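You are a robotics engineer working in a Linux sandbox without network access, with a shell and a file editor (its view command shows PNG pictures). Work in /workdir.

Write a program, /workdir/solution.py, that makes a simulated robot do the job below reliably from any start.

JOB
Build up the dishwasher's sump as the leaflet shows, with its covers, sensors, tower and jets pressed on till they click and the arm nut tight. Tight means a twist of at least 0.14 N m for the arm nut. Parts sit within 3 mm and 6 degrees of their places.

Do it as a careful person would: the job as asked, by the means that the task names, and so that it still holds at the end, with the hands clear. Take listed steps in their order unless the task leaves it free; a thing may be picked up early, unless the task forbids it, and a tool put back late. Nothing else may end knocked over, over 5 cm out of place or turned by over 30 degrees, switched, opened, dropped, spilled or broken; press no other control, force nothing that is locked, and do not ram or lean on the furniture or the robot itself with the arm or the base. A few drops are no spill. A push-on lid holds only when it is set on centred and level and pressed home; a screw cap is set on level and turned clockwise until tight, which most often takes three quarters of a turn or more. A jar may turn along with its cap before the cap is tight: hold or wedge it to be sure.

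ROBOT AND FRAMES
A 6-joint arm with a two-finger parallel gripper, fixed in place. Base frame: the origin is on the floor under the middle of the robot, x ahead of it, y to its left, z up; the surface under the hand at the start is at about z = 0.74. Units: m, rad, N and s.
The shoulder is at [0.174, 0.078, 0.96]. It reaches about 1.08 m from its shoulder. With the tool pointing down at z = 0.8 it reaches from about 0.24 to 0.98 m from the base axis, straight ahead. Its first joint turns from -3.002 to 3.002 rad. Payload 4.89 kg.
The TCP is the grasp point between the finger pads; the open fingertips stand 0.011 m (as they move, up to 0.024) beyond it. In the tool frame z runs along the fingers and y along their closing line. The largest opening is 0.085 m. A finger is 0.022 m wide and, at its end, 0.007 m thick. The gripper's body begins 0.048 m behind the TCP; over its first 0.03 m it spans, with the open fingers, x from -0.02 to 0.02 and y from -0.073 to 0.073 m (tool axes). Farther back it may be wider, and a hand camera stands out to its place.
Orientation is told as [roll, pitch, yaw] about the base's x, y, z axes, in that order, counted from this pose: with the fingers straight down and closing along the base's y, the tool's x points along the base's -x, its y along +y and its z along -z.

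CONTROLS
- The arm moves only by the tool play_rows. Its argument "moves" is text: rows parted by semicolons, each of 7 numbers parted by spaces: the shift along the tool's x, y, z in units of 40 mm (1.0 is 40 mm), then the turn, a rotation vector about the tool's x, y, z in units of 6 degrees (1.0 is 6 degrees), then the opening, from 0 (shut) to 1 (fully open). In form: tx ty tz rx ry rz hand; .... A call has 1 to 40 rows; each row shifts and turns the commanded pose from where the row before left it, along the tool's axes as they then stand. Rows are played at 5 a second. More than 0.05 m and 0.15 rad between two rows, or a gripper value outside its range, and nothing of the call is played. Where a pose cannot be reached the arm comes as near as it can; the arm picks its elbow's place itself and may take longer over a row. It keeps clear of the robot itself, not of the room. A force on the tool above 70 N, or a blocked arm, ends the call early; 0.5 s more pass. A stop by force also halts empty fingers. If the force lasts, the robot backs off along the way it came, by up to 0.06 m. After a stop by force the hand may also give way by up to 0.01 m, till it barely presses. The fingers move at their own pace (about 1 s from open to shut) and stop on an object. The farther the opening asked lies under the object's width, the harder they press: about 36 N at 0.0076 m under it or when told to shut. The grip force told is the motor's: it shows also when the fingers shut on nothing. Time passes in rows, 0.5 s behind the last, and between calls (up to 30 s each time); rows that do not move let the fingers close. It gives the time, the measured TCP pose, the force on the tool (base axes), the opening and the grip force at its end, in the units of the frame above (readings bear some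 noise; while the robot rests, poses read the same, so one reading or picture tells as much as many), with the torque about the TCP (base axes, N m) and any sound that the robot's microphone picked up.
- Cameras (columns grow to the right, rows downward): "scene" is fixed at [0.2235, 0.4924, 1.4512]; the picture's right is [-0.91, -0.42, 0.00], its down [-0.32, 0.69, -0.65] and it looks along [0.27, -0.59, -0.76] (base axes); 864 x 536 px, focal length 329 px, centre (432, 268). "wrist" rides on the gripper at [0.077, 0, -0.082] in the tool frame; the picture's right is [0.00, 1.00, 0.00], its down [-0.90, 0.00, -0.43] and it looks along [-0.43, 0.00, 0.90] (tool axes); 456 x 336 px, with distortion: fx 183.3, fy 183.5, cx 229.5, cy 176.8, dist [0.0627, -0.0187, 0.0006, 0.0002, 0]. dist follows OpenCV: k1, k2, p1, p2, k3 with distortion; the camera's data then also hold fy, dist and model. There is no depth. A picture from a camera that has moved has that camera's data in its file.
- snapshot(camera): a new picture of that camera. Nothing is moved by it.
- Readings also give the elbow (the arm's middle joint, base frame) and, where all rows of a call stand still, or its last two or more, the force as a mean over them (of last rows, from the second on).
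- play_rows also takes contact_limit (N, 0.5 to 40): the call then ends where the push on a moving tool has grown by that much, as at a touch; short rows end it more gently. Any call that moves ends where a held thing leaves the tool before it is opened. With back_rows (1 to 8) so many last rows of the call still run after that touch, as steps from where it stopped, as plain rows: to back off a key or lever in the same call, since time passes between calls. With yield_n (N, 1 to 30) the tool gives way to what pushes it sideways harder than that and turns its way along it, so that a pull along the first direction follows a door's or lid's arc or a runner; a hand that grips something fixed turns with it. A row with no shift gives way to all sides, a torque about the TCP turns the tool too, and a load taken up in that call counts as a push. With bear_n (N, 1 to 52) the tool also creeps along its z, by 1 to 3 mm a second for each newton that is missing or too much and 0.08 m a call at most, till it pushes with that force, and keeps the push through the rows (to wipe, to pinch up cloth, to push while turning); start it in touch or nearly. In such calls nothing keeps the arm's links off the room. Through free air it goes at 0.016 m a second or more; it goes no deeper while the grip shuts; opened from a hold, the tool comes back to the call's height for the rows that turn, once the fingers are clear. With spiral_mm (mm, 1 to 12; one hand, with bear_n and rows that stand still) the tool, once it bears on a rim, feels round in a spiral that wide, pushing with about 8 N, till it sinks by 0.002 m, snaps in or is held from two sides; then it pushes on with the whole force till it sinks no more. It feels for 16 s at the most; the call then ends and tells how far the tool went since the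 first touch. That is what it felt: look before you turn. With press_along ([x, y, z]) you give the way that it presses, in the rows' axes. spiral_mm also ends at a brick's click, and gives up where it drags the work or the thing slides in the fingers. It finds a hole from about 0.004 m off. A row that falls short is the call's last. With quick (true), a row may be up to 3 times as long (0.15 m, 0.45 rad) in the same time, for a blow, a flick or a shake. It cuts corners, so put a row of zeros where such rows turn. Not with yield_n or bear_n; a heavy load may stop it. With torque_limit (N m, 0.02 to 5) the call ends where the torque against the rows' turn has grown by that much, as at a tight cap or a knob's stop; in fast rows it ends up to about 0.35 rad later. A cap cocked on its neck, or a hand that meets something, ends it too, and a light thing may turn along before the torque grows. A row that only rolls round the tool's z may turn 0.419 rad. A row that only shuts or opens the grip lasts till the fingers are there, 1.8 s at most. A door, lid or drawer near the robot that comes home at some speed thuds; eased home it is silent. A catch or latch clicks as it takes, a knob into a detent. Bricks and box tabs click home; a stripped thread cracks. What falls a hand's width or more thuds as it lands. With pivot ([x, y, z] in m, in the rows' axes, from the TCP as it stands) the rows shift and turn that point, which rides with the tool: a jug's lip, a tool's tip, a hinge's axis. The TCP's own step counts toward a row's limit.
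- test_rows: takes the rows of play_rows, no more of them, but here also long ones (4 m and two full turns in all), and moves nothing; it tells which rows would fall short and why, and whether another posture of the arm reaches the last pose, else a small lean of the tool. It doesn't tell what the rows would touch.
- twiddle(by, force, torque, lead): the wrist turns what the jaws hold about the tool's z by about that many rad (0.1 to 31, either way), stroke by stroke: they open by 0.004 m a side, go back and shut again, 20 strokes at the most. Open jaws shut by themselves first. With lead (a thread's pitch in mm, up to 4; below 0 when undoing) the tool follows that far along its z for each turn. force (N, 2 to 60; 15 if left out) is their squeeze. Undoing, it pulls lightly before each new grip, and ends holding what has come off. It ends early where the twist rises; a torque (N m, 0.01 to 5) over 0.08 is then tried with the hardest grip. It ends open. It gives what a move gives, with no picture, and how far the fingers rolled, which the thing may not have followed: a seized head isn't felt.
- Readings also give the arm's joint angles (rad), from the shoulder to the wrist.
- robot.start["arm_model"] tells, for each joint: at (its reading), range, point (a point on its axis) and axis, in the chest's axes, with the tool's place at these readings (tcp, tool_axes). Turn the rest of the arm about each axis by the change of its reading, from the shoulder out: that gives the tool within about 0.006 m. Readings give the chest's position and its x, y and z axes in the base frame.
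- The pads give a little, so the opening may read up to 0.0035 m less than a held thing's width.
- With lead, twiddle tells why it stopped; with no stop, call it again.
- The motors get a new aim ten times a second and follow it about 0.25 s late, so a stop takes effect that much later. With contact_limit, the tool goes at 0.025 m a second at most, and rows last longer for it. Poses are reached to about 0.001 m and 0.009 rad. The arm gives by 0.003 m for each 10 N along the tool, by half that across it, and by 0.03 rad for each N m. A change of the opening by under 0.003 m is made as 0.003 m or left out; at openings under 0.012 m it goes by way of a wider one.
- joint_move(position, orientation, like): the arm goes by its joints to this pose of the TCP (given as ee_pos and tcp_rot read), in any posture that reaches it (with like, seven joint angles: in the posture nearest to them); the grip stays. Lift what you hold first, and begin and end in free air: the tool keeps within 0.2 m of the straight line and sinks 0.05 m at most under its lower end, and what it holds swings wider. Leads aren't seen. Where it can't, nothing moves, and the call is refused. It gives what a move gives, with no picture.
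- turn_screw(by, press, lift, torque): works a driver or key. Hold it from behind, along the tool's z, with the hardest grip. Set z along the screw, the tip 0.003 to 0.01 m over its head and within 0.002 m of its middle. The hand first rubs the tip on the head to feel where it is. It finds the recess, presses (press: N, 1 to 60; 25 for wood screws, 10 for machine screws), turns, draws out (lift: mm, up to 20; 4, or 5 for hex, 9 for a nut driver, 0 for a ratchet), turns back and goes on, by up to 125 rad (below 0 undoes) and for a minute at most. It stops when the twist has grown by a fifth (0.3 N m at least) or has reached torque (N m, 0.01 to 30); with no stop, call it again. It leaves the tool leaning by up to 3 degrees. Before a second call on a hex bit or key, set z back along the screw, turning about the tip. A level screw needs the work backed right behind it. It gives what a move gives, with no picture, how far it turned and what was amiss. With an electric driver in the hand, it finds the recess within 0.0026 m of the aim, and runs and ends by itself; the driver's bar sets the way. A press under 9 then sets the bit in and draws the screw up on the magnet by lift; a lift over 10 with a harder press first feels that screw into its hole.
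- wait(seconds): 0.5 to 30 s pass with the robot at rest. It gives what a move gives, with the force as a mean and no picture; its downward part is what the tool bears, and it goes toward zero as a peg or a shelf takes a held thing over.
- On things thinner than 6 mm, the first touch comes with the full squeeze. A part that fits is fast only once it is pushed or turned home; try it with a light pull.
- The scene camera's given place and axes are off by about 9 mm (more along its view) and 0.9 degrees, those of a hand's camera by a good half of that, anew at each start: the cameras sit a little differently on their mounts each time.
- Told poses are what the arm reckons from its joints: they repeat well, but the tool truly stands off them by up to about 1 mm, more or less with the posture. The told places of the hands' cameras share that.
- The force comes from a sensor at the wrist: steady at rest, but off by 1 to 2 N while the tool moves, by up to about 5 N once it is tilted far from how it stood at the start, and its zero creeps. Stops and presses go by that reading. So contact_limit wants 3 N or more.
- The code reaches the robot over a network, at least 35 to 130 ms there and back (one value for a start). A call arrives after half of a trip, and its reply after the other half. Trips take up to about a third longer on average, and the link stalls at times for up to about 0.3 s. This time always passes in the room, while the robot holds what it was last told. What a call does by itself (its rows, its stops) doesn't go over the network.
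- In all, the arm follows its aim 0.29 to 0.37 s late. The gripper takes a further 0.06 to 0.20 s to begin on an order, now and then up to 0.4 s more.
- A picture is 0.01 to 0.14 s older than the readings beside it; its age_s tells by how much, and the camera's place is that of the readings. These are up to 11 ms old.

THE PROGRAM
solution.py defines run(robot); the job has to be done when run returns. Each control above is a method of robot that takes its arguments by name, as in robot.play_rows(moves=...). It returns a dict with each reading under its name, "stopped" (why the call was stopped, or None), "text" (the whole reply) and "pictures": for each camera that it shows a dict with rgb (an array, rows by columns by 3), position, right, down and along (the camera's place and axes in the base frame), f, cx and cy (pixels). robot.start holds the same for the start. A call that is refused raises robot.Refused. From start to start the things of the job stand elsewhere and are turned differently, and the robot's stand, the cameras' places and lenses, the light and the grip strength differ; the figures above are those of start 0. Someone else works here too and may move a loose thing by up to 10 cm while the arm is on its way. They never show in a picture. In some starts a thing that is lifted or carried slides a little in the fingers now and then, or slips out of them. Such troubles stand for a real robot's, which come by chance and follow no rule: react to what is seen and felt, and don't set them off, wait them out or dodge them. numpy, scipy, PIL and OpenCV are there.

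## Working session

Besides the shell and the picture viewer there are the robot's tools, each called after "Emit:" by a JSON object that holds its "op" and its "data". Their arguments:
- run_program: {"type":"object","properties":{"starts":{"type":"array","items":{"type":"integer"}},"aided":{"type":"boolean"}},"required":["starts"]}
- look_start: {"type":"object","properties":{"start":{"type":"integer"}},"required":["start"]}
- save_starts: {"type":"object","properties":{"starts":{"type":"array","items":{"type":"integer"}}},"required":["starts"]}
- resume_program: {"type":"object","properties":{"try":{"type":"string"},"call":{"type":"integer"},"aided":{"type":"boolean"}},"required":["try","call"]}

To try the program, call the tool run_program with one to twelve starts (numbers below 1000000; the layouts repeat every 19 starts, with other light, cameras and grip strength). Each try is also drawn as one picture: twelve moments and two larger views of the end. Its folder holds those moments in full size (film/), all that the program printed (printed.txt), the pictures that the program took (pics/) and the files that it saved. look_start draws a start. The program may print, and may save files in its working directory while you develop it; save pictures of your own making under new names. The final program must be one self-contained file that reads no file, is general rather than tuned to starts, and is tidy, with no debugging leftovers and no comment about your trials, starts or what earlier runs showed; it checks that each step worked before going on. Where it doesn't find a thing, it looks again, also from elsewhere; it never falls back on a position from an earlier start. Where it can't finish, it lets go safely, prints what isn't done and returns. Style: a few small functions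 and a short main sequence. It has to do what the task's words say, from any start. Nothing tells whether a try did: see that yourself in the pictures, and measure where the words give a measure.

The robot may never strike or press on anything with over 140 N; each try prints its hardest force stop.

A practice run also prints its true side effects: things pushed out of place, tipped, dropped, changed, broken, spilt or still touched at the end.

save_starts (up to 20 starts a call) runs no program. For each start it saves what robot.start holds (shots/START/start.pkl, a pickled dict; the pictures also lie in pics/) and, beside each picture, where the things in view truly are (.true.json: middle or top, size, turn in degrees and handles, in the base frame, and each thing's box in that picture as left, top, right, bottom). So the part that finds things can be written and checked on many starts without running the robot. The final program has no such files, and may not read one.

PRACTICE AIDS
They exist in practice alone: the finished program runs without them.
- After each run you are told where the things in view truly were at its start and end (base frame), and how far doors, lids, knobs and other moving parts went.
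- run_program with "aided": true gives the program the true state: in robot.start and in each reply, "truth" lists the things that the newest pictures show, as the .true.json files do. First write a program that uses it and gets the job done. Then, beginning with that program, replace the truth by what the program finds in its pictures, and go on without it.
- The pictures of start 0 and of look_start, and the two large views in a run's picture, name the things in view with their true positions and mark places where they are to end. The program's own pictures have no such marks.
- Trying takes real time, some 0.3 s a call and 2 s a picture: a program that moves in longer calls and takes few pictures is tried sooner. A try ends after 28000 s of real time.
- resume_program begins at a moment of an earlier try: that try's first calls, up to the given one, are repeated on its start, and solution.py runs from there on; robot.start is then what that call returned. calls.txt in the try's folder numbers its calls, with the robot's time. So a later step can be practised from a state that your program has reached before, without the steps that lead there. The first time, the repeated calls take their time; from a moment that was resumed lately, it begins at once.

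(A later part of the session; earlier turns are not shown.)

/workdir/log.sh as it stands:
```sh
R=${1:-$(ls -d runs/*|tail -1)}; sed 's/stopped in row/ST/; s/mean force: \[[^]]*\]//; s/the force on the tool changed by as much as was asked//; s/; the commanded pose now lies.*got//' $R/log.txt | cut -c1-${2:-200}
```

```bash
cd /workdir && chmod +x log.sh && ./log.sh runs/013_start0 230 | sed -n '/close heat probe 0.55/,/close diverter gear/p' | head -120
```

```text
  close heat probe 0.55 [ 711.  -179.1   11. ] -36.6 90 shift [2.  2.3 0. ]
   #111 t202 w856 play n11  p(737.7 -199.9 50.2) y-36 l45 F[-2.0, 1.8, 2.6] T0.060 g85.1/0 stops so far: 2, the hardest at 70 N
  grip heat probe [ 738.1 -199.3   29.8  -36.6   45. ] 27 True [556. 247.  55. -27. -45.] [10.6  0.  37.2]
   #112 t204 w868 play n1  p(738.4 -199.3 50.5) y-37 l45 F[-2.0, 3.6, 5.9] T0.010 g26.2/0 stops so far: 2, the hardest at 70 N
   #113 t205 w877 play n6 {'contact_limit': 6} p(738.0 -199.0 50.5) y-37 l45 F[-2.3, 2.2, 4.1] T0.000 g26.9/0 stops so far: 2, the hardest at 70 N | ST 3: ; the commanded pose now lies on the ro
heat probe: the fingers met something on the way down
   #114 t206 w885 play n1  p(737.9 -199.4 50.9) y-36 l45 F[-1.4, 3.0, 5.3] T0.010 g32.9/0 stops so far: 2, the hardest at 70 N
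   #115 t208 w896 play n4  p(737.9 -199.8 80.1) y-36 l45 F[-2.5, 1.6, 2.1] T0.000 g32.9/0 stops so far: 2, the hardest at 70 N
   #116 t211 w907 play n14  p(723.9 -189.1 45.4) y35 l0 F[-0.7, -0.6, 0.3] T0.030 g85.1/0 stops so far: 2, the hardest at 70 N
   #117 snapshot
   #118 t215 w919 play n13  p(724.6 -188.9 45.5) y-35 l0 F[-0.6, -1.0, 0.4] T0.030 g85.1/0 stops so far: 2, the hardest at 70 N
   #119 snapshot
  close heat probe 0.5 [ 715.8 -172.    11. ] -36.0 90 shift [4.9 7.3 0. ]
   #120 t218 w932 play n13  p(729.0 -182.1 46.4) y35 l0 F[-0.1, -0.7, 0.1] T0.010 g85.1/0 stops so far: 2, the hardest at 70 N
   #121 snapshot
   #122 t222 w944 play n13  p(729.1 -182.3 45.9) y-35 l-0 F[-0.6, -0.1, 0.4] T0.030 g85.1/0 stops so far: 2, the hardest at 70 N
   #123 snapshot
  close heat probe 0.51 [ 715.8 -172.2   11. ] -35.3 90 shift [ 0.1 -0.1  0. ]
   #124 t226 w963 play n11  p(742.8 -191.5 50.1) y-35 l45 F[-3.0, 1.9, 2.4] T0.020 g85.1/0 stops so far: 2, the hardest at 70 N
  grip heat probe [ 743.3 -191.7   29.8  -35.3   45. ] 27 True [556. 247.  55. -27. -45.] [10.6 -0.  37.2]
   #125 t228 w969 play n1  p(742.8 -191.4 50.1) y-35 l45 F[-3.0, 2.0, 2.8] T0.020 g27.3/0 stops so far: 2, the hardest at 70 N
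   #126 t230 w979 play n6 {'contact_limit': 6} p(744.1 -191.6 37.1) y-35 l45 F[-2.5, 1.9, 1.0] T0.030 g27.3/0 stops so far: 2, the hardest at 70 N | ST 6: ; the commanded pose now lies on the ro
heat probe: the fingers met something on the way down
   #127 t231 w986 play n1  p(744.1 -191.5 37.4) y-35 l45 F[-2.2, 2.2, 1.8] T0.030 g33.3/0 stops so far: 2, the hardest at 70 N
   #128 t233 w993 play n4  p(743.8 -191.5 67.5) y-35 l45 F[-2.5, 1.8, 2.1] T0.010 g33.3/0 stops so far: 2, the hardest at 70 N
   #129 t236 w1005 play n16  p(729.8 -182.4 45.9) y35 l0 F[-0.9, -0.3, 0.2] T0.040 g85.1/0 stops so far: 2, the hardest at 70 N
   #130 snapshot
   #131 t240 w1016 play n13  p(729.4 -181.4 45.8) y-35 l-0 F[-0.6, -0.5, 0.9] T0.030 g85.1/0 stops so far: 2, the hardest at 70 N
   #132 snapshot
  close heat probe 0.53 [ 716.1 -172.1   11. ] -36.0 90 shift [ 0.2 -0.1  0. ]
   #133 t245 w1036 play n11  p(743.2 -191.7 50.6) y-36 l45 F[-2.5, 2.0, 2.7] T0.030 g85.1/0 stops so far: 2, the hardest at 70 N
  grip heat probe [ 743.4 -192.    29.8  -36.    45. ] 27 True [556. 247.  55. -27. -45.] [10.6 -0.  37.2]
   #134 t247 w1041 play n1  p(743.2 -191.6 50.7) y-36 l45 F[-2.7, 1.9, 2.5] T0.020 g26.9/0 stops so far: 2, the hardest at 70 N
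   #135 t249 w1051 play n6 {'contact_limit': 6} p(743.6 -192.9 31.7) y-36 l45 F[-2.4, 2.0, 3.9] T0.050 g26.9/0 stops so far: 2, the hardest at 70 N | ST 6: ; the commanded pose now lies on the ro
   #136 t250 w1057 play n1  p(743.2 -191.9 31.7) y-36 l45 F[-2.2, 1.6, 2.4] T0.030 g14.0/36 stops so far: 2, the hardest at 70 N
   #137 t255 w1076 play n18  p(554.1 248.9 143.3) y-27 l-0 F[-0.7, -0.7, -0.1] T0.030 g14.0/36 stops so far: 2, the hardest at 70 N
   #138 snapshot
  hold heat probe 0.43 0.53 [ 3.1  0.  -3.9] 44.6 0.0
  sump 0.56 [ 0.3 -0.2] 0.04
   #139 t257 w1087 play n7  p(554.4 247.9 108.3) y-27 l-45 F[1.8, -3.7, 0.0] T0.260 g14.0/36 stops so far: 2, the hardest at 70 N
   #140 t258 w1097 play n5  p(554.3 248.0 70.4) y-27 l-45 F[1.8, -3.9, 0.0] T0.300 g14.0/35 stops so far: 2, the hardest at 70 N
   #141 t260 w1108 play n6 {'contact_limit': 5.0} p(554.6 248.2 62.6) y-27 l-45 F[1.5, -2.8, -5.6] T0.250 g14.0/36 stops so far: 2, the hardest at 70 N | ST 5: ; the commanded pose now lies on the ro
  lowered heat probe 8.1
   #142 t278 w1218 play n3 {'bear_n': 10, 'spiral_mm': 3, 'press_along': [0.706825181105366, 0.0014147755951502416, 0.7073868543911332]} p(552.4 250.4 58.8) y-28 l-46 F[1.1, -1.0, 5.6] T0.320 g14.0/36 the tool went since the first
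   #143 t278 w1225 play n2  p(552.5 250.4 58.9) y-28 l-46 F[-0.2, -1.3, 4.1] T0.260 g14.0/35 stops so far: 2, the hardest at 70 N
   #144 t280 w1232 play n3 {'contact_limit': 5.0} p(552.9 250.0 59.0) y-27 l-45 F[1.7, -3.8, -0.4] T0.220 g14.0/36 stops so far: 2, the hardest at 70 N | ST 3: ; the commanded pose now lies on the ro
  lowered heat probe 4.5
   #145 t297 w1332 play n3 {'bear_n': 10, 'spiral_mm': 3, 'press_along': [0.7032794192004103, 0.0014218261281400135, 0.7109121161856754]} p(553.0 250.3 56.1) y-24 l-46 F[2.4, -3.8, 0.1] T0.260 g14.0/36 the tool went since the firs
   #146 t298 w1339 play n3  p(552.6 250.5 55.8) y-24 l-47 F[1.1, -5.0, 12.2] T0.230 g14.0/36 stops so far: 2, the hardest at 70 N
   #147 t299 w1346 play n3  p(552.7 250.1 52.4) y-25 l-47 F[1.4, -7.1, 17.1] T0.230 g14.0/36 heard: snap | stops so far: 2, the hardest at 70 N
   #148 t300 w1351 play n2  p(552.9 250.0 52.6) y-24 l-47 F[2.4, -4.7, 6.0] T0.260 g14.0/35 stops so far: 2, the hardest at 70 N
   #149 t301 w1356 play n2  p(553.0 250.0 52.7) y-24 l-47 F[4.0, -6.4, 1.3] T0.230 g14.0/36 stops so far: 2, the hardest at 70 N
   #150 t303 w1361 play n1  p(552.4 250.8 52.8) y-24 l-47 F[2.3, -3.9, -0.2] T0.260 g20.6/0 stops so far: 2, the hardest at 70 N
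   #151 t304 w1365 play n4  p(552.8 249.6 88.2) y-26 l-47 F[2.3, -3.6, 0.0] T0.240 g20.6/0 stops so far: 2, the hardest at 70 N
   #152 snapshot
  seated heat probe 0.41 [0.1 1.3 0. ] -0.0
   #153 t309 w1376 play n18  p(709.0 -229.0 68.1) y-15 l0 F[-1.2, -0.9, 0.6] T0.040 g44.8/0 stops so far: 2, the hardest at 70 N
   #154 snapshot
  close soil sensor 0.13 [ 702.6 -210.1   15.3] -108.3 90 shift [-10.5   5.2  -4.4]
  identify soil sensor [(np.float64(0.55), [698.0, -221.0, 15.0], 90), (np.float64(0.55), [698.0, -221.0, 15.0], 90)]
   #155 t312 w1383 play n9  p(704.6 -206.9 54.8) y35 l-0 F[-0.5, -0.4, 0.4] T0.040 g84.7/0 stops so far: 2, the hardest at 70 N
   #156 snapshot
   #157 t314 w1390 play n10  p(704.8 -206.8 54.9) y-35 l-0 F[-0.7, -0.5, 0.0] T0.020 g84.7/0 stops so far: 2, the hardest at 70 N
   #158 snapshot
  close soil sensor 0.56 [ 697.8 -221.    15.3] 63.1 90 shift [-0.1 -0.   0. ]
   #159 t320 w1406 play n17  p(712.8 -192.0 59.8) y64 l55 F[-0.9, -4.2, -4.5] T-0.160 g84.7/0 stops so far: 2, the hardest at 70 N
  grip soil sensor [ 712.6 -192.    27.9   63.1   55. ] 36 True [570. 162.  54.  63. -35.] [ 8.3  0.  33.9]
   #160 t322 w1409 play n1  p(712.8 -192.2 59.8) y64 l55 F[-1.3, -4.4, -4.5] T-0.120 g36.0/0 stops so far: 2, the hardest at 70 N
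   #161 t324 w1414 play n9 {'contact_limit': 6} p(712.8 -192.4 27.7) y63 l55 F[-1.0, -4.3, -4.2] T-0.140 g36.0/0 stops so far: 2, the hardest at 70 N
   #162 t326 w1420 play n1  p(712.7 -192.3 27.9) y64 l55 F[-0.6, -4.4, -3.6] T-0.160 g22.4/36 stops so far: 2, the hardest at 70 N
   #163 t329 w1431 play n15  p(571.5 163.6 104.5) y63 l-0 F[-0.1, -0.8, -0.3] T0.030 g22.4/35 stops so far: 2, the hardest at 70 N
   #164 snapshot
  hold soil sensor 0.29 0.49 [-1.7  0.   0.7] 33.6 0.0
  sump 0.57 [0.  0.4] -0.02
   #165 t332 w1439 play n8  p(570.7 162.6 104.9) y63 l-35 F[0.1, 1.6, 4.0] T-0.020 g22.4/36 stops so far: 2, the hardest at 70 N
   #166 t333 w1444 play n4  p(569.2 163.3 69.5) y63 l-35 F[-0.1, 1.7, 3.9] T-0.010 g22.4/36 stops so far: 2, the hardest at 70 N
   #167 t335 w1452 play n6 {'contact_limit': 5.0} p(570.5 162.9 54.3) y63 l-35 F[0.2, 1.4, 5.2] T0.030 g22.4/36 stops so far: 2, the hardest at 70 N | ST 6: ; the commanded pose now lies on the ro
  lowered soil sensor 1.0
   #168 t336 w1459 play n3  p(570.4 162.7 54.1) y63 l-35 F[-1.4, 2.5, 17.3] T0.060 g22.4/36 stops so far: 2, the hardest at 70 N
   #169 t338 w1466 play n3  p(570.4 162.5 53.8) y63 l-36 F[-4.1, 5.1, 25.3] T0.050 g22.4/36 stops so far: 2, the hardest at 70 N
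   #170 t339 w1472 play n2  p(570.5 162.9 55.1) y63 l-35 F[0.2, 1.6, 3.2] T0.020 g22.4/36 stops so far: 2, the hardest at 70 N
   #171 t340 w1475 play n1  p(570.5 162.9 55.1) y63 l-35 F[0.2, 1.5, 3.6] T0.000 g29.0/0 stops so far: 2, the hardest at 70 N
   #172 t341 w1478 play n4  p(570.4 162.2 89.6) y63 l-35 F[0.1, 1.9, 3.5] T-0.030 g29.0/0 stops so far: 2, the hardest at 70 N
   #173 t344 w1484 play n9  p(576.5 173.9 84.6) y63 l-0 F[-0.7, -0.8, 0.5] T0.030 g0.0/26 stops so far: 2, the hardest at 70 N
   #174 t346 w1490 play n5 {'contact_limit': 5.0} p(575.5 174.4 73.4) y62 l0 F[-0.7, -0.3, 0.4] T0.030 g0.0/26 stops so far: 2, the hardest at 70 N | ST 5: ; the commanded pose now lies on the ro
   #175 t347 w1496 play n3  p(575.7 174.6 73.1) y62 l0 F[-3.2, -0.1, 12.1] T0.020 g0.0/26 stops so far: 2, the hardest at 70 N
   #176 t348 w1503 play n3  p(575.4 174.6 72.1) y62 l0 F[-7.2, -0.7, 23.2] T0.030 g0.0/26 heard: snap | stops so far: 2, the hardest at 70 N
   #177 t349 w1508 play n2  p(575.6 174.1 72.2) y63 l0 F[-0.6, 0.3, 2.6] T0.050 g0.0/26 stops so far: 2, the hardest at 70 N
  pushed soil sensor -0.1 True
   #178 t350 w1512 play n3  p(575.4 174.1 85.2) y62 l0 F[-0.5, -0.7, -0.7] T0.000 g0.0/26 stops so far: 2, the hardest at 70 N
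   #179 snapshot
  seated soil sensor 0.67 [ 0.3 -0.2  0. ] 0.0
   #180 t356 w1525 play n24  p(826.9 -281.1 45.2) y60 l-0 F[-0.7, -0.8, 0.8] T0.040 g44.8/0 stops so far: 2, the hardest at 70 N
   #181 snapshot
  close diverter gear 0.54 [ 823.7 -282.4    0. ] -0.0 0 shift [-0.1  0.7  0. ]
```

```bash
cd /workdir && sh log.sh runs/013_start0 230 | sed -n '/close arm bearing/,/close spray arm 0.44/p' | head -120
```

```text
  close arm bearing 0.66 [590.  519.6   4. ] -0.0 0 shift [0.6 0.5 0. ]
  grip arm bearing [590.  519.6  29.1  30.    0. ] 39 True [648. 182. 113.  33.   0.] [ 0.   0.  25.1]
   #255 t481 w1996 play n1  p(589.4 519.2 49.3) y30 l0 F[-0.3, -0.4, 0.5] T0.010 g38.8/0 stops so far: 2, the hardest at 70 N
   #256 t483 w2001 play n6 {'contact_limit': 6} p(590.0 520.3 28.5) y30 l-0 F[-0.4, -0.1, 0.3] T0.020 g38.8/0 stops so far: 2, the hardest at 70 N
   #257 t485 w2010 play n1  p(590.0 520.3 28.7) y30 l-0 F[-0.8, -0.5, 0.4] T0.020 g25.5/21 stops so far: 2, the hardest at 70 N
   #258 t488 w2026 play n15  p(648.0 182.7 158.5) y33 l0 F[-0.4, 0.0, 0.6] T0.020 g25.5/20 stops so far: 2, the hardest at 70 N
   #259 snapshot
  hold arm bearing 0.37 0.39 [-0.7  0.   0.9] 0.8 0.0
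  sump 0.55 [-0.1  0. ] 0.01
   #260 t490 w2033 play n2  p(648.1 182.9 150.2) y33 l-0 F[0.0, -0.9, 0.0] T0.020 g25.5/21 stops so far: 2, the hardest at 70 N
   #261 t491 w2043 play n11 {'contact_limit': 5.0} p(647.2 182.4 143.2) y33 l0 F[-0.6, -0.1, 0.2] T0.020 g25.5/20 stops so far: 2, the hardest at 70 N | ST 5: ; the commanded pose now lies on the ro
  lowered arm bearing 30.5
   #262 t500 w2155 play n3 {'bear_n': 10, 'spiral_mm': 3, 'press_along': [-0.006999942833473393, 0.0019999496668996835, 0.9999735001497082]} p(648.3 184.2 111.2) y32 l0 F[-0.8, -1.9, 0.5] T0.010 g25.5/21 the tool went since the fi
   #263 t502 w2164 play n1  p(648.4 184.2 111.2) y32 l0 F[-0.4, -0.5, 0.1] T0.010 g32.9/0 stops so far: 2, the hardest at 70 N
   #264 t503 w2168 play n3  p(648.1 184.2 128.6) y32 l0 F[-0.4, -0.2, -0.4] T0.010 g32.9/0 stops so far: 2, the hardest at 70 N
   #265 snapshot
  seated arm bearing 0.25 [-0.9  0.3  0. ] 0.0
   #266 t508 w2182 play n22  p(708.4 568.9 62.9) y15 l0 F[-0.8, -0.1, 0.4] T0.010 g57.7/0 stops so far: 2, the hardest at 70 N
   #267 snapshot
  close spray arm 0.75 [709.7 568.6   4. ] -0.0 0 shift [0.3 0.4 0. ]
  grip spray arm [709.7 568.6  28.7  15.    0. ] 57 True [648. 182. 119. -72.   0.] [ 0.   0.  24.7]
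   #268 t511 w2191 play n10 {'contact_limit': 6} p(710.0 568.4 28.2) y15 l0 F[-0.5, -0.2, 0.8] T0.020 g57.7/0 stops so far: 2, the hardest at 70 N
   #269 t512 w2198 play n1  p(709.8 568.4 28.0) y15 l-0 F[-0.5, -0.3, 0.5] T0.010 g42.3/36 stops so far: 2, the hardest at 70 N
   #270 t514 w2206 play n17  p(702.5 519.2 156.7) y4 l0 F[-0.8, -0.7, 0.2] T0.020 g31.5/0 stops so far: 2, the hardest at 70 N | ST 7: the held thing left the tool; the commanded pose is now the measured one
spray arm: a move ended early: ST 7: the held thing left the tool; the commanded pose is now the measured one
   #271 t516 w2210 play n3  p(662.6 469.3 169.9) y-0 l-0 F[-1.5, -0.6, 0.3] T0.020 g85.1/0 stops so far: 2, the hardest at 70 N
   #272 snapshot
   #273 t517 w2215 play n4  p(661.7 569.4 169.8) y0 l0 F[-0.5, -0.5, 0.4] T0.000 g85.1/0 stops so far: 2, the hardest at 70 N
   #274 snapshot
  identify spray arm [(np.float64(0.72), [710.0, 574.0, 4.0], 0)]
   #275 t519 w2222 play n4  p(710.4 574.2 62.1) y-6 l0 F[-0.4, -0.4, -0.1] T0.010 g57.0/0 stops so far: 2, the hardest at 70 N
   #276 snapshot
  close spray arm 0.76 [710.9 574.2   4. ] 8.6 0 shift [0.4 0.3 0. ]
  grip spray arm [710.9 574.2  36.   -6.4   0. ] 57 True [648. 182. 126.  78.   0.] [ 0.  0. 32.]
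   #277 t522 w2229 play n8 {'contact_limit': 6} p(711.2 573.7 36.0) y-6 l-0 F[-0.6, -0.4, 0.6] T0.010 g57.0/0 stops so far: 2, the hardest at 70 N
   #278 t523 w2236 play n1  p(711.2 573.7 36.2) y-6 l-0 F[-0.6, -0.8, 1.2] T0.010 g42.7/35 stops so far: 2, the hardest at 70 N
   #279 t527 w2256 play n17  p(660.0 253.8 164.5) y63 l0 F[-0.3, 0.0, 0.2] T0.010 g31.1/0 stops so far: 2, the hardest at 70 N | ST 15: the held thing left the tool; the commanded pose is now the measured one
spray arm: a move ended early: ST 15: the held thing left the tool; the commanded pose is now the measured one
   #280 t529 w2266 play n9  p(620.1 203.4 170.3) y0 l-0 F[-0.1, -0.2, 0.1] T0.000 g85.1/0 stops so far: 2, the hardest at 70 N
   #281 snapshot
   #282 t531 w2271 play n4  p(620.1 304.8 169.5) y-0 l0 F[0.3, -0.8, 0.1] T0.010 g85.1/0 stops so far: 2, the hardest at 70 N
   #283 snapshot
  identify spray arm [(np.float64(0.56), [580.0, 329.0, 0.0], 0)]
   #284 t535 w2285 play n12  p(580.1 329.0 75.2) y35 l0 F[-0.3, -0.3, 0.7] T0.010 g85.1/0 stops so far: 2, the hardest at 70 N
   #285 snapshot
   #286 t540 w2298 play n18  p(580.3 329.0 50.1) y-35 l0 F[-0.5, -0.7, 0.5] T0.020 g85.1/0 stops so far: 2, the hardest at 70 N
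   #287 snapshot
  close spray arm 0.44 [580.  328.6   0. ] -2.3 0 shift [-0.1 -0.6 -0. ]
```

```bash
cd /workdir && ls runs/013_start0 runs/013_start0/film | head -50; cat runs/013_start0/printed.txt; python - <<'E'
import pickle
rec=pickle.load(open('runs/013_start0/rec.pkl','rb'))
for i in (269,270,278,279):
    print(i,rec[i][1]); print(rec[i][2]['text']); print()
E
grep -n "hardest" runs/013_start0/log.txt | head -3 | cut -c1-400
```

```text
runs/013_start0:
calls.txt
film
film.png
log.txt
pics
printed.txt
rec.pkl
solution.py

runs/013_start0/film:
00_0s.png
01_30s.png
02_79s.png
03_99s.png
04_124s.png
05_157s.png
06_202s.png
07_255s.png
08_332s.png
09_390s.png
10_485s.png
11_570s.png
sim 570 wall 2393 spray arm: the hand has no room to take it
spray arm: the hand has no room to take it
Stopped: the spray arm could not be fitted. Not fitted: spray arm, arm nut, first end jet, second end jet.

269 {'moves': '0.00000 -0.00000 0.00000 0.00000 0.00000 0.00000 0.37176'}
clock: 512.4
ee_pos: [0.7098, 0.5684, 0.768]
tcp_rot: [-0.006, -0.002, 0.262]
force: [-0.5, -0.3, 0.5]
mean force: [-0.73, -0.23, 0.64]
wrist_torque: [0.0, -0.04, 0.01]
finger_gap: 0.0423
gripper_force: 35.8
joint angles: [0.564, 1.127, 0.0, 0.785, 1.913, 1.576, 0.302]
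elbow: [0.3811, 0.2111, 1.1421]
joints allow a turn about the tool's z of: [2.618, -3.316]
chest position: [0.0, 0.0, 0.9599]
chest axes: [[1.0, 0.0, 0.0], [0.0, 1.0, 0.0], [0.0, 0.0, 1.0]]
stops so far: 2, the hardest at 70 N

270 {'moves': '-0.00060 -0.00180 -0.29999 -0.05730 0.00000 0.00011 0.37176;-0.00060 0.00000 -0.30000 -0.00000 -0.00000 -0.00000 0.37176;-0.00174 0.00000 -0.86892 0.00000 -0.00000 0.00000 0.37176;-0.00174 0.00000 -0.86892 -0.00000 -0.00000 0.00000 0.37176;-0.00174 0.00000 -0.86892 -0.00000 -0.00000 0.00000 0.37176;0.36389 -0.81085 -0.00073 0.00252 0.00173 1.32133 0.37176;0.24857 -0.85330 -0.00045 0.00228 0.00173 1.32133 0.37176;0.12850 -0.87943 -0.00021 0.00204 0.00173 1.32133 0.37176;0.00598 -0.88874 -0.00001 0.00180 0.00173 1.32133 0.37176;-0.11666 -0.88107 0.00015 0.00156 0.00173 1.32133 0.37176;-0.23707 -0.85656 0.00026 0.00132 0.00173 1.32133 0.37176;-0.35295 -0.81568 0.00032 0.00108 0.00173 1.32134 0.37176;-0.46208 -0.75920 0.00034 0.00084 0.00173 1.32134 0.37176;-0.56238 -0.68821 0.00031 0.00060 0.00173 1.32134 0.37176;-0.65193 -0.60406 0.00024 0.00036 0.00173 1.32134 0.37176;-0.72902 -0.50837 0.00013 0.00012 0.00173 1.32134 0.37176;0.00000 0.00000 0.00000 0.00000 0.00000 0.00000 0.37176'}
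clock: 514.4
ee_pos: [0.7025, 0.5192, 0.8967]
tcp_rot: [0.003, 0.0, 0.066]
force: [-0.8, -0.7, 0.2]
wrist_torque: [0.07, -0.13, 0.02]
finger_gap: 0.0315
gripper_force: 0.0
joint angles: [0.515, 0.897, 0.0, 0.895, 1.794, 1.567, 0.449]
elbow: [0.3461, 0.1698, 1.225]
joints allow a turn about the tool's z of: [2.618, -3.491]
chest position: [0.0, -0.0001, 0.9599]
chest axes: [[1.0, -0.0001, 0.0], [0.0001, 1.0, 0.0], [0.0, 0.0, 1.0]]
stops so far: 2, the hardest at 70 N
stopped in row 7: the held thing left the tool; the commanded pose is now the measured one

278 {'moves': '0.00000 -0.00000 0.00000 0.00000 0.00000 0.00000 0.37176'}
clock: 523.3
ee_pos: [0.7112, 0.5737, 0.7762]
tcp_rot: [-0.002, -0.005, -0.112]
force: [-0.6, -0.8, 1.2]
mean force: [-0.44, -0.56, 0.74]
wrist_torque: [0.08, -0.09, 0.01]
finger_gap: 0.0427
gripper_force: 35.0
joint angles: [0.569, 1.133, 0.0, 0.757, 1.892, 1.576, 0.681]
elbow: [0.3799, 0.2131, 1.141]
joints allow a turn about the tool's z of: [2.269, -3.665]
chest position: [0.0, 0.0, 0.9599]
chest axes: [[1.0, 0.0, 0.0], [0.0, 1.0, 0.0], [0.0, 0.0, 1.0]]
stops so far: 2, the hardest at 70 N

279 {'moves': '-0.00150 -0.00060 -0.30000 -0.01910 -0.00000 0.00010 0.37176;-0.00150 -0.00000 -0.30000 -0.00000 0.00000 -0.00000 0.37176;-0.00436 -0.00000 -0.87231 0.00000 0.00000 0.00000 0.37176;-0.00436 -0.00000 -0.87231 -0.00000 0.00000 0.00000 0.37176;-0.00436 -0.00000 -0.87231 -0.00000 0.00000 0.00000 0.37176;0.04432 -0.89908 -0.00022 -0.00609 0.00433 -1.27605 0.37176;0.16371 -0.88516 -0.00074 -0.00551 0.00433 -1.27605 0.37176;0.28018 -0.85546 -0.00115 -0.00493 0.00433 -1.27606 0.37176;0.39166 -0.81050 -0.00142 -0.00435 0.00433 -1.27606 0.37176;0.49615 -0.75110 -0.00158 -0.00377 0.00433 -1.27606 0.37176;0.59180 -0.67830 -0.00161 -0.00319 0.00433 -1.27606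 0.37176;0.67689 -0.59340 -0.00154 -0.00261 0.00433 -1.27606 0.37176;0.74992 -0.49793 -0.00136 -0.00203 0.00433 -1.27606 0.37176;0.80957 -0.39358 -0.00110 -0.00145 0.00433 -1.27607 0.37176;0.85479 -0.28221 -0.00078 -0.00087 0.00433 -1.27607 0.37176;0.88477 -0.16580 -0.00040 -0.00029 0.00433 -1.27607 0.37176;0.00000 0.00000 0.00000 0.00000 0.00000 0.00000 0.37176'}
clock: 526.8
ee_pos: [0.66, 0.2538, 0.9045]
tcp_rot: [0.009, 0.0, 1.091]
force: [-0.3, 0.0, 0.2]
wrist_torque: [-0.02, -0.05, 0.01]
finger_gap: 0.0311
gripper_force: 0.0
joint angles: [0.19, 0.48, 0.0, 1.597, 2.07, 1.566, -0.901]
elbow: [0.2509, 0.0439, 1.3369]
joints allow a turn about the tool's z of: [3.84, -2.094]
chest position: [0.0, -0.0001, 0.9599]
chest axes: [[1.0, -0.0001, 0.0], [0.0001, 1.0, 0.0001], [0.0, -0.0001, 1.0]]
stops so far: 2, the hardest at 70 N
stopped in row 15: the held thing left the tool; the commanded pose is now the measured one

79:   #46 t99 w406 play n8 {'contact_limit': 5.0} p(603.2 92.0 64.5) y3 l0 F[0.4, -0.9, -4.0] T0.000 g26.9/28 stops so far: 1, the hardest at 70 N | stopped in row 8: the force on the tool passed its limit at 70 N (the readings are from after the stop); the c
81:   #47 t100 w410 play n1  p(603.7 91.7 63.7) y3 l0 F[-1.0, -0.4, -0.1] T0.030 g28.0/1 stops so far: 2, the hardest at 70 N | stopped in row 1: the force on the tool passed its limit at 70 N (the readings are from after the stop); the c
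82:   #48 t101 w414 play n3  p(603.4 91.9 84.8) y3 l0 F[-0.7, -0.6, -0.5] T0.010 g32.9/0 stops so far: 2, the hardest at 70 N
```

```bash
cd /workdir && ./log.sh runs/013_start0 260 | sed -n '/close flood float 0.76/,/close check valve/p' | head -60
```

```text
  close flood float 0.76 [668.2 -89.6   4. ] -0.0 0 shift [-0. -0.  0.]
  grip flood float [668.2 -89.6  31.4   0.    0. ] 53 True [719. 150.  47.   3.   0.] [ 0.   0.  27.4]
   #27 t50 w170 play n9 {'contact_limit': 6} p(668.5 -89.6 31.8) y0 l-0 F[-0.4, -0.9, 0.7] T0.010 g53.2/0 
   #28 t52 w182 play n1  p(668.5 -89.5 31.9) y0 l-0 F[-0.6, -0.4, 0.6] T0.010 g38.8/18 
   #29 t55 w195 play n10  p(720.3 149.9 94.3) y3 l0 F[-0.6, -0.8, -0.1] T0.020 g38.8/17 
   #30 snapshot
  hold flood float 0.6 0.73 [-3.2  0.   2.8] 0.3 0.0
  sump 0.5 [ 0.2 -0. ] 0.05
   #31 t56 w201 play n2  p(718.9 150.5 88.1) y3 l0 F[-0.3, -0.6, 0.5] T0.010 g38.8/17 
   #32 t58 w210 play n12 {'contact_limit': 5.0} p(720.0 150.1 79.1) y3 l-0 F[-0.2, -0.3, -0.5] T0.000 g38.8/17 ST 5: ; the commanded pose now lies on the ro
  lowered flood float 31.2
   #33 t79 w334 play n3 {'bear_n': 10, 'spiral_mm': 3, 'press_along': [0.004999979166692709, 0.004999916667083331, 0.9999750002083326]} p(718.5 150.5 46.5) y2 l-1 F[5.2, 0.3, 6.3] T0.000 g38.5/21 the tool went since the first touch: [-0.0012, 0.0004, -0.002]
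   #34 t80 w340 play n2  p(718.5 150.4 46.6) y2 l-1 F[4.0, -0.5, 3.4] T0.020 g38.5/21 
   #35 t81 w346 play n1  p(718.5 150.3 46.6) y2 l-1 F[-0.6, -0.4, 0.3] T0.010 g47.3/0 
   #36 t83 w350 play n4  p(715.6 150.8 72.7) y2 l-1 F[-0.6, -0.9, -0.5] T0.010 g47.3/0 
   #37 snapshot
  seated flood float 0.69 [-0.3 -1.   0. ] 0.0
   #38 t86 w360 play n14  p(729.3 -27.6 69.1) y-1 l0 F[-0.4, -0.3, 0.4] T0.020 g44.1/0 
   #39 snapshot
  close drain rotor 0.65 [730.  -27.3   4. ] -0.1 0 shift [ 0.6  0.5 -0. ]
  grip drain rotor [ 7.30e+02 -2.73e+01  4.81e+01 -1.00e-01  0.00e+00] 39 True [604.  92.  64.   3.   0.] [ 0.   0.  44.1]
   #40 t88 w365 play n1  p(729.3 -27.5 69.2) y-1 l0 F[-0.4, -0.6, 0.5] T0.020 g39.2/0 
   #41 t90 w370 play n7 {'contact_limit': 6} p(730.3 -27.3 47.3) y0 l0 F[-0.7, -0.6, 0.2] T0.020 g38.8/0 
   #42 t92 w380 play n1  p(730.3 -27.3 47.5) y0 l0 F[-1.0, -0.8, 0.6] T0.020 g26.9/28 
   #43 t94 w390 play n10  p(604.3 91.9 147.2) y3 l0 F[-0.5, -0.8, -0.4] T0.020 g26.9/28 
   #44 snapshot
  hold drain rotor 0.4 0.41 [-0.3  0.   0.7] 1.4 0.0
  sump 0.61 [-0.2 -0.1] -0.06
   #45 t96 w398 play n6  p(604.2 91.9 88.5) y3 l-0 F[-0.5, -1.0, -0.1] T0.030 g26.9/28 
   #46 t99 w406 play n8 {'contact_limit': 5.0} p(603.2 92.0 64.5) y3 l0 F[0.4, -0.9, -4.0] T0.000 g26.9/28 stops so far: 1, the hardest at 70 N | ST 8: the force on the tool passed its limit at 70 N (the readings are from after the stop); the c
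  lowered drain rotor 1.0
   #47 t100 w410 play n1  p(603.7 91.7 63.7) y3 l0 F[-1.0, -0.4, -0.1] T0.030 g28.0/1 stops so far: 2, the hardest at 70 N | ST 1: the force on the tool passed its limit at 70 N (the readings are from after the stop); the c
   #48 t101 w414 play n3  p(603.4 91.9 84.8) y3 l0 F[-0.7, -0.6, -0.5] T0.010 g32.9/0 stops so far: 2, the hardest at 70 N
   #49 snapshot
  seated drain rotor 0.6 [0.2 0.9 0. ] 0.8
   #50 t104 w423 play n13  p(612.3 -233.1 69.9) y0 l-0 F[-0.5, -0.1, -0.2] T0.030 g44.8/0 stops so far: 2, the hardest at 70 N
   #51 snapshot
  close check valve 0.74 [ 612.4 -232.5    4. ] -0.0 0 shift [0.4 0.1 0. ]
```

```bash
cd /workdir && grep -v '^   #' runs/013_start3/log.txt | sed 's/np.float64//g' | sed -n '22,$p' | cut -c1-170; grep -n "passed its limit" runs/013_start*/log.txt | cut -c1-200
```

```text
  identify heat probe [((0.41), [676.0, -84.0, 11.0], 90)]
  close flood float 0.76 [704.  -29.6   4. ] -0.0 0 shift [0.  0.7 0. ]
  grip flood float [704.  -29.6  31.4   0.    0. ] 53 True [769. 210.  47.   4.   0.] [ 0.   0.  27.4]
  hold flood float 0.62 0.73 [-3.1  0.   3. ] 0.5 0.0
  sump 0.51 [ 0.3 -0.2] 0.02
  lowered flood float -0.0
  seated flood float 0.71 [-0.1 -0.1  0. ] 0.0
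  close drain rotor 0.56 [779.9  22.5   4. ] -0.5 0 shift [0.  0.9 0. ]
  grip drain rotor [ 7.799e+02  2.250e+01  4.810e+01 -5.000e-01  0.000e+00] 39 True [656. 150.  64.   4.   0.] [ 0.   0.  44.1]
  hold drain rotor 0.36 0.4 [-0.1 -0.  -1. ] 0.8 0.6
  sump 0.58 [ 0.4 -0.1] -0.1
  lowered drain rotor 0.0
  seated drain rotor 0.57 [0.1 0.6 0. ] 1.2
  close check valve 0.75 [ 685.4 -258.9    0. ] -0.0 0 shift [ 0.5 -0.3  0. ]
  grip check valve [ 685.4 -258.9   44.4    0.     0. ] 30 True [735. 143.  64.   4.   0.] [ 0.   0.  44.4]
  hold check valve 0.41 0.48 [-2.9  0.   3.5] 0.5 0.0
  sump 0.54 [-0.3  0.5] 0.06
  lowered check valve 0.2
  seated check valve 0.49 [-0.4 -0.3  0. ] 0.0
  close float stop 0.41 [ 726.1 -101.6    4. ] -0.0 0 shift [-0.1  0.6  0. ]
  grip float stop [ 726.1 -101.6   31.1   15.     0. ] 30 True [770. 210.  72.   4.   0.] [-0.   0.  27.1]
  hold float stop 0.0 0.15 [-6.4  0.  -7.6] 0.6 0.0
  sump 0.55 [-0.  -0.1] 0.04
  lowered float stop 1.2
  pushed float stop 0.0 True
  seated float stop 0.37 [-0.1  0.5  0. ] 0.0
  close drain cover 0.7 [780.1 -45.3   4. ] -0.0 0 shift [-0.3 -0.5  0. ]
  grip drain cover [780.1 -45.3  30.5   0.    0. ] 58 True [656. 150.  58.   4.   0.] [ 0.   0.  26.5]
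  hold drain cover 0.41 0.49 [-0.6 -0.  -0.4] 2.7 0.0
  sump 0.58 [-0.  -0.2] -0.05
  lowered drain cover 1.2
  seated drain cover 0.56 [-0.2  0.5  0. ] 0.0
  close valve cap 0.59 [ 813.7 -287.     0. ] -0.0 0 shift [0.4 1.1 0. ]
  grip valve cap [ 813.7 -287.    28.1    0.     0. ] 45 True [734. 143.  60.   4.   0.] [ 0.   0.  28.1]
  hold valve cap 0.58 0.73 [-1.7  0.   2.6] 2.2 0.0
  sump 0.59 [-0.1 -0. ] -0.04
  lowered valve cap 1.5
  seated valve cap 0.65 [-0.3  0.3  0. ] 0.0
  close heat probe 0.45 [676.3 -82.8  11. ] 1.1 90 shift [0.5 2.1 0. ]
  grip heat probe [690.2 -79.   29.9 -88.9   0. ] 41 False [533. -97.  26. -90.   0.] [ -3.5 -14.   18.9]
  close heat probe 0.5 [ 518.7 -100.1    7. ] -1.4 90 shift [-0.6 -0.3  0. ]
  grip heat probe [ 553.  -100.9   23.4   -1.4   55. ] 27 True [605. 295.  55.   4. -35.] [ 6.2 -0.  37.5]
  hold heat probe 0.3 0.43 [-1.4  0.  -0.5] 35.2 0.0
  sump 0.56 [ 0.4 -0.3] 0.09
  lowered heat probe 4.8
  seated heat probe 0.57 [-0.9  1.8  0. ] 0.0
  close soil sensor 0.7 [ 749.5 -241.7    0. ] -0.0 0 shift [1.1 0.2 0. ]
  grip soil sensor [ 749.5 -241.7   37.9    0.     0. ] 36 True [626. 231.  59.   4.   0.] [ 0.   0.  37.9]
  hold soil sensor 0.65 0.67 [-2.   0.   2.8] 1.0 0.0
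  sump 0.59 [-0.4  0.3] 0.04
  lowered soil sensor 1.6
  pushed soil sensor -0.4 True
  seated soil sensor 0.63 [-0.5  0.8  0. ] 0.0
  close diverter gear 0.57 [ 868.6 -167.3    4. ] -0.0 0 shift [-0.1 -0.1  0. ]
  grip diverter gear [ 868.6 -167.3   30.1    0.     0. ] 32 True [697. 241.  46.   4.   0.] [ 0.   0.  26.1]
  hold diverter gear 0.47 0.5 [-1.5  0.   1.3] 1.5 0.0
  sump 0.6 [0.2 0.4] -0.03
  lowered diverter gear -0.4
  seated diverter gear 0.29 [ 0.7 -0.6  0. ] 0.0
  close diverter disc 0.62 [868.4 -95.1   4. ] -90.1 0 shift [-0.3  0.2 -0. ]
  grip diverter disc [868.4 -95.1  34.1   0.    0. ] 29 True [698. 241.  59.   4.   0.] [ 0.   0.  30.1]
  hold diverter disc 0.66 0.68 [ 0.2  0.  -0.7] 1.1 0.8
  sump 0.58 [-0.4 -0.1] -0.05
  lowered diverter disc -0.1
  seated diverter disc 0.66 [0.2 0.4 0. ] 1.6
  close spray tower 0.54 [865.6   1.8   4. ] -0.0 0 shift [ 0.1 -0.4  0. ]
  grip spray tower [865.6   1.8  59.6   0.    0. ] 38 True [697. 241.  88.   4.   0.] [ 0.   0.  55.6]
  hold spray tower 0.0 0.0 [ 1.2 -0.  -0.9] 0.6 0.0
  sump 0.56 [-0.1  0. ] 0.07
  lowered spray tower 1.5
  pushed spray tower 0.5 True
  seated spray tower 0.47 [-0.  -0.1  0. ] 0.0
  close fine filter 0.57 [734.6 535.5   4. ] -0.0 0 shift [0.4 0.4 0. ]
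  grip fine filter [734.6 535.5  60.1   0.    0. ] 71 True [692. 317.  76.   4.   0.] [ 0.   0.  56.1]
  hold fine filter 0.28 0.32 [-1.6  0.  -2.8] 0.4 0.0
  sump 0.59 [ 0.4 -0.4] -0.06
  lowered fine filter 0.0
  seated fine filter 0.33 [-0.4 -0.3  0. ] 0.0
  close flat screen 0.57 [855.  489.8  12. ] -89.9 0 shift [0.  0.5 0. ]
  grip flat screen [851.1 519.9  31.7  45.  -10. ] 80 True [689. 313.  75.  49. -10.] [ 21.6 -24.1  16.2]
  hold flat screen 0.29 0.32 [ 0.5 -0.  -1.3] 10.7 -0.3
  sump 0.64 [-0.2  0.2] 0.1
  lowered flat screen 30.8
  seated flat screen 0.37 [-1.4  0.3  0. ] 0.1
  close coarse filter 0.78 [744.7 463.5   4. ] 90.4 0 shift [0.1 0.5 0. ]
  grip coarse filter [744.7 463.5  60.   90.4   0. ] 19 True [692. 317.  99.  94.   0.] [ 0. -0. 56.]
  hold coarse filter 0.72 0.72 [ 0.2  0.  -0.9] 0.4 0.1
  sump 0.57 [ 0. -0.] -0.15
  lowered coarse filter 0.0
  seated coarse filter 0.67 [ 0.4 -0.2  0. ] 0.5
  close arm bearing 0.72 [657.8 547.7   4. ] -0.0 0 shift [0.1 0.5 0. ]
  grip arm bearing [657.8 547.7  29.1  90.    0. ] 39 True [697. 241. 113.  79.   0.] [ 0.   0.  25.1]
  hold arm bearing 0.32 0.35 [-1.8 -0.   1.9] 4.5 -0.0
  sump 0.58 [0.6 0.1] 0.05
  lowered arm bearing 1.4
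  seated arm bearing 0.43 [-0.5  0.4  0. ] 0.0
  close spray arm 0.73 [759.6 618.1   4. ] -0.1 0 shift [0. 0. 0.]
  grip spray arm [757.1 617.4  28.5  14.9 -10. ] 57 True [697. 244. 118. -71. -10.] [ 1.7  0.  24.6]
  hold spray arm 0.55 0.57 [-0.4  0.   0.1] 10.2 0.2
  sump 0.58 [-0.8 -0.1] -0.15
  lowered spray arm 1.2
  seated spray arm 0.51 [-0.   0.8  0. ] -0.2
  close arm nut 0.58 [641.4 438.1   4. ] -0.0 0 shift [ 0.7 -0.1  0. ]
  grip arm nut [641.4 438.1  30.3 -30.    0. ] 43 True [697. 241. 147. 154.   0.] [ 0.   0.  26.3]
  hold arm nut 0.54 0.72 [-1.7 -0.   2.2] 3.4 -0.0
  sump 0.48 [0.6 0.1] 0.08
  lowered arm nut 0.8
arm nut: it does not come tight
Stopped: a move ended early: stopped in row 9: the force on the tool passed its limit at 88 N (the readings are from after the stop); the commanded pose is now the measur
runs/013_start0/log.txt:79:   #46 t99 w406 play n8 {'contact_limit': 5.0} p(603.2 92.0 64.5) y3 l0 F[0.4, -0.9, -4.0] T0.000 g26.9/28 stops so far: 1, the hardest at 70 N | stopped in row 8: the force
runs/013_start0/log.txt:81:   #47 t100 w410 play n1  p(603.7 91.7 63.7) y3 l0 F[-1.0, -0.4, -0.1] T0.030 g28.0/1 stops so far: 2, the hardest at 70 N | stopped in row 1: the force on the tool passed i
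runs/013_start3/log.txt:471:   #342 t655 w3556 play n11  p(485.6 302.5 101.4) y-145 l1 F[0.7, 0.0, 3.4] T0.000 g29.1/48 stops so far: 1, the hardest at 88 N | stopped in row 9: the force on the tool p
runs/013_start3/log.txt:472:Stopped: a move ended early: stopped in row 9: the force on the tool passed its limit at 88 N (the readings are from after the stop); the commanded pose is now the measured
```

```bash
cd /workdir && ./log.sh runs/013_start3 200 | sed -n '/grip arm nut/,/does not come tight/p' | sed 's/stops so far.*N//' | head -90
```

```text
  grip arm nut [641.4 438.1  30.3 -30.    0. ] 43 True [697. 241. 147. 154.   0.] [ 0.   0.  26.3]
   #277 t499 w2170 play n1  p(640.4 438.2 58.0) y-30 l-0 F[0.5, 0.2, 0.4] T0.000 g44.7/0 
   #278 t502 w2176 play n8 {'contact_limit': 6} p(641.5 438.0 30.9) y-30 l-0 F[0.2, 0.4, 0.4] T0.030 g44.7/0 
   #279 t503 w2183 play n1  p(641.5 438.0 31.1) y-30 l-0 F[-0.3, 0.1, 0.9] T0.030 g29.6/48 
   #280 t510 w2212 play n29  p(697.9 241.7 157.4) y154 l-0 F[0.3, 0.5, -0.1] T0.010 g29.6/48 
   #281 snapshot
  hold arm nut 0.54 0.72 [-1.7 -0.   2.2] 3.4 -0.0
  sump 0.48 [0.6 0.1] 0.08
   #282 t511 w2218 play n2  p(697.7 240.8 153.2) y154 l0 F[0.0, 0.5, 0.1] T0.010 g29.6/48 
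   #283 t513 w2231 play n3 {'contact_limit': 5.0} p(697.4 241.9 148.4) y154 l0 F[-0.6, 0.3, 0.9] T0.010 g29.6/48 ST 3: ; the commanded pose now lies on the ro
  lowered arm nut 0.8
   #284 t516 w2283 play n13 {'bear_n': 4, 'torque_limit': 0.15} p(697.2 241.2 147.0) y-145 l0 F[-0.3, -0.2, 2.8] T0.050 g29.6/48 
   #285 t518 w2292 play n1  p(697.2 241.4 145.8) y-145 l0 F[0.2, 0.0, 0.2] T0.030 g39.5/0 
   #286 t521 w2300 play n13  p(697.7 241.5 145.7) y154 l0 F[0.3, 0.1, 0.0] T0.010 g39.5/0 
   #287 t522 w2312 play n1  p(697.8 241.4 146.3) y154 l0 F[0.6, 0.0, 0.0] T0.020 g29.6/47 
   #288 t527 w2376 play n13 {'torque_limit': 0.15} p(697.3 241.4 145.0) y-145 l-0 F[0.3, -0.4, 0.3] T0.020 g29.6/48 
   #289 t528 w2384 play n1  p(697.2 241.4 145.0) y-145 l0 F[0.4, -0.4, -0.6] T0.000 g39.5/0 
   #290 t531 w2394 play n13  p(697.4 241.6 144.7) y154 l-0 F[0.1, 0.2, -0.3] T-0.010 g39.5/0 
   #291 t533 w2408 play n1  p(697.2 241.6 144.5) y154 l-0 F[0.4, -0.6, -0.2] T0.000 g29.6/48 
   #292 t537 w2462 play n13 {'torque_limit': 0.15} p(696.9 241.2 143.4) y-145 l0 F[-0.8, -0.1, 3.3] T0.050 g29.6/47 
   #293 t538 w2468 play n1  p(697.5 241.1 143.3) y-145 l0 F[-0.1, 0.2, -0.4] T0.030 g39.5/0 
   #294 t541 w2476 play n13  p(697.3 241.5 143.4) y154 l-0 F[0.4, 0.0, -0.1] T0.020 g39.5/0 
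   #295 t543 w2486 play n1  p(697.3 241.4 143.4) y154 l-0 F[0.0, -0.1, -0.2] T0.010 g29.6/48 
   #296 t546 w2526 play n13 {'torque_limit': 0.15} p(697.5 241.4 142.4) y-145 l-0 F[-0.2, 0.0, 2.7] T0.020 g29.6/47 
   #297 t547 w2533 play n1  p(698.0 241.5 142.0) y-145 l0 F[0.1, 0.0, -0.4] T0.010 g39.5/0 
   #298 t551 w2541 play n13  p(697.6 241.9 142.1) y154 l-0 F[-0.2, -0.4, -0.2] T0.000 g39.5/0 
   #299 t552 w2550 play n1  p(697.6 241.8 142.1) y154 l-0 F[0.0, -0.3, -0.4] T0.000 g29.6/48 
   #300 t556 w2596 play n13 {'torque_limit': 0.15} p(697.5 241.5 141.0) y-145 l-0 F[-0.5, -0.4, 2.9] T0.030 g29.6/48 
   #301 t557 w2602 play n1  p(697.3 241.9 140.0) y-145 l-0 F[0.5, 0.4, -0.3] T0.020 g39.5/0 
   #302 t560 w2610 play n13  p(697.3 242.0 140.5) y154 l-0 F[-0.3, -0.1, -0.2] T0.000 g39.5/0 
   #303 t562 w2620 play n1  p(697.3 242.0 140.5) y154 l-0 F[-0.3, -0.5, -0.3] T-0.010 g29.6/48 
   #304 t565 w2672 play n13 {'torque_limit': 0.15} p(696.8 241.6 139.8) y-145 l0 F[-0.7, -0.3, 2.6] T0.020 g29.6/48 
   #305 t566 w2682 play n1  p(697.9 241.4 138.7) y-145 l0 F[0.0, 0.0, -0.1] T0.020 g40.3/0 
   #306 t570 w2690 play n13  p(697.6 241.5 139.1) y154 l0 F[-0.1, -0.2, -0.3] T0.010 g40.3/0 
   #307 t571 w2700 play n1  p(697.4 241.5 139.1) y154 l0 F[-0.1, 0.1, 0.0] T0.000 g29.6/47 
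   #308 t575 w2748 play n13 {'torque_limit': 0.15} p(697.1 241.6 138.6) y-145 l0 F[0.0, -0.2, 1.0] T0.020 g29.6/48 
   #309 t576 w2755 play n1  p(697.7 241.5 137.6) y-145 l0 F[0.0, 0.0, -0.3] T0.010 g39.5/0 
   #310 t580 w2763 play n13  p(697.6 241.7 137.6) y154 l-0 F[0.1, -0.2, 0.0] T-0.010 g39.5/0 
   #311 t581 w2775 play n1  p(697.6 241.7 137.7) y154 l-0 F[-0.1, -0.1, 0.1] T-0.010 g29.6/48 
   #312 t584 w2841 play n13 {'torque_limit': 0.15} p(697.3 241.3 137.7) y-145 l-0 F[0.0, -0.1, -0.6] T0.030 g29.6/48 
   #313 t586 w2851 play n1  p(697.3 241.3 137.7) y-145 l0 F[0.3, 0.1, -0.2] T0.020 g40.3/0 
   #314 t589 w2861 play n13  p(697.2 241.7 137.8) y154 l0 F[0.0, -0.1, -0.4] T0.000 g40.3/0 
   #315 t590 w2876 play n1  p(696.9 242.0 137.9) y154 l0 F[0.2, -0.3, -0.5] T-0.010 g29.1/48 
   #316 t594 w2930 play n13 {'torque_limit': 0.15} p(697.0 241.6 137.9) y-145 l0 F[-0.1, 0.0, -0.4] T0.020 g29.1/48 
   #317 t595 w2938 play n1  p(697.0 241.7 137.9) y-145 l0 F[-0.1, -0.2, -0.4] T0.010 g40.3/0 
   #318 t598 w2946 play n13  p(697.1 241.8 137.8) y154 l-0 F[0.0, 0.2, -0.2] T0.000 g40.3/0 
   #319 t600 w2956 play n1  p(697.1 241.8 137.9) y154 l-0 F[0.0, 0.0, -0.4] T0.000 g29.6/48 
   #320 t603 w3019 play n13 {'torque_limit': 0.15} p(696.8 241.7 137.9) y-145 l-0 F[-0.2, 0.1, -0.5] T0.010 g29.6/48 
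   #321 t604 w3033 play n1  p(697.2 241.5 138.0) y-145 l0 F[-0.1, 0.3, -0.3] T0.030 g40.3/0 
   #322 t608 w3047 play n13  p(697.2 241.7 138.1) y154 l-0 F[-0.2, 0.1, -0.4] T0.010 g40.3/0 
   #323 t609 w3061 play n1  p(697.1 241.7 138.2) y154 l-0 F[-0.1, 0.1, 0.3] T0.010 g29.6/48 
   #324 t613 w3141 play n13 {'torque_limit': 0.15} p(697.2 241.6 138.2) y-145 l-0 F[-0.2, 0.1, -0.3] T0.020 g29.6/48 
   #325 t614 w3150 play n1  p(697.2 241.6 138.1) y-145 l-0 F[0.1, 0.5, -0.1] T-0.010 g40.3/0 
   #326 t617 w3160 play n13  p(697.1 241.8 138.0) y154 l-0 F[-0.1, 0.4, -0.4] T0.000 g40.3/0 
   #327 t618 w3173 play n1  p(697.2 241.8 138.1) y154 l-0 F[0.0, 0.1, 0.0] T0.010 g29.1/48 
   #328 t622 w3237 play n13 {'torque_limit': 0.15} p(697.2 241.8 138.1) y-145 l-0 F[-0.1, 0.1, -0.4] T0.030 g29.1/48 
   #329 t623 w3247 play n1  p(697.1 241.8 138.1) y-145 l-0 F[-0.2, -0.2, -0.4] T0.020 g40.0/0 
   #330 t626 w3256 play n13  p(697.7 241.6 137.8) y154 l0 F[0.3, 0.1, -0.4] T0.020 g40.0/0 
   #331 t628 w3268 play n1  p(697.7 241.6 137.9) y154 l0 F[0.1, -0.2, 0.0] T0.000 g29.1/48 
   #332 t631 w3333 play n13 {'torque_limit': 0.15} p(697.5 241.2 138.0) y-145 l0 F[-0.9, 0.4, 0.0] T0.000 g29.1/48 
   #333 t633 w3344 play n1  p(697.6 241.2 138.0) y-145 l0 F[-0.4, 0.4, -0.4] T0.000 g40.0/0 
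   #334 t636 w3354 play n13  p(697.3 241.4 137.7) y154 l0 F[0.1, 0.1, -0.3] T0.010 g40.0/0 
   #335 t638 w3368 play n1  p(697.5 241.4 138.1) y154 l0 F[0.3, 0.0, 0.1] T0.030 g29.6/48 
   #336 t641 w3425 play n13 {'torque_limit': 0.15} p(697.3 241.4 138.1) y-145 l0 F[-1.2, 0.0, -0.3] T0.020 g29.6/48 
   #337 t642 w3434 play n1  p(697.0 241.7 138.0) y-145 l0 F[0.2, -0.3, 0.0] T0.000 g40.3/0 
   #338 t645 w3440 play n13  p(697.7 241.5 138.2) y154 l-0 F[0.1, -0.1, 0.0] T0.000 g40.3/0 
   #339 t647 w3451 play n1  p(697.5 241.4 138.2) y154 l-0 F[0.0, -0.1, 0.2] T0.010 g29.6/48 
   #340 t650 w3503 play n13 {'torque_limit': 0.15} p(697.2 241.5 138.2) y-145 l-0 F[-0.2, -0.6, -0.2] T0.020 g29.6/48 
arm nut: it does not come tight
```

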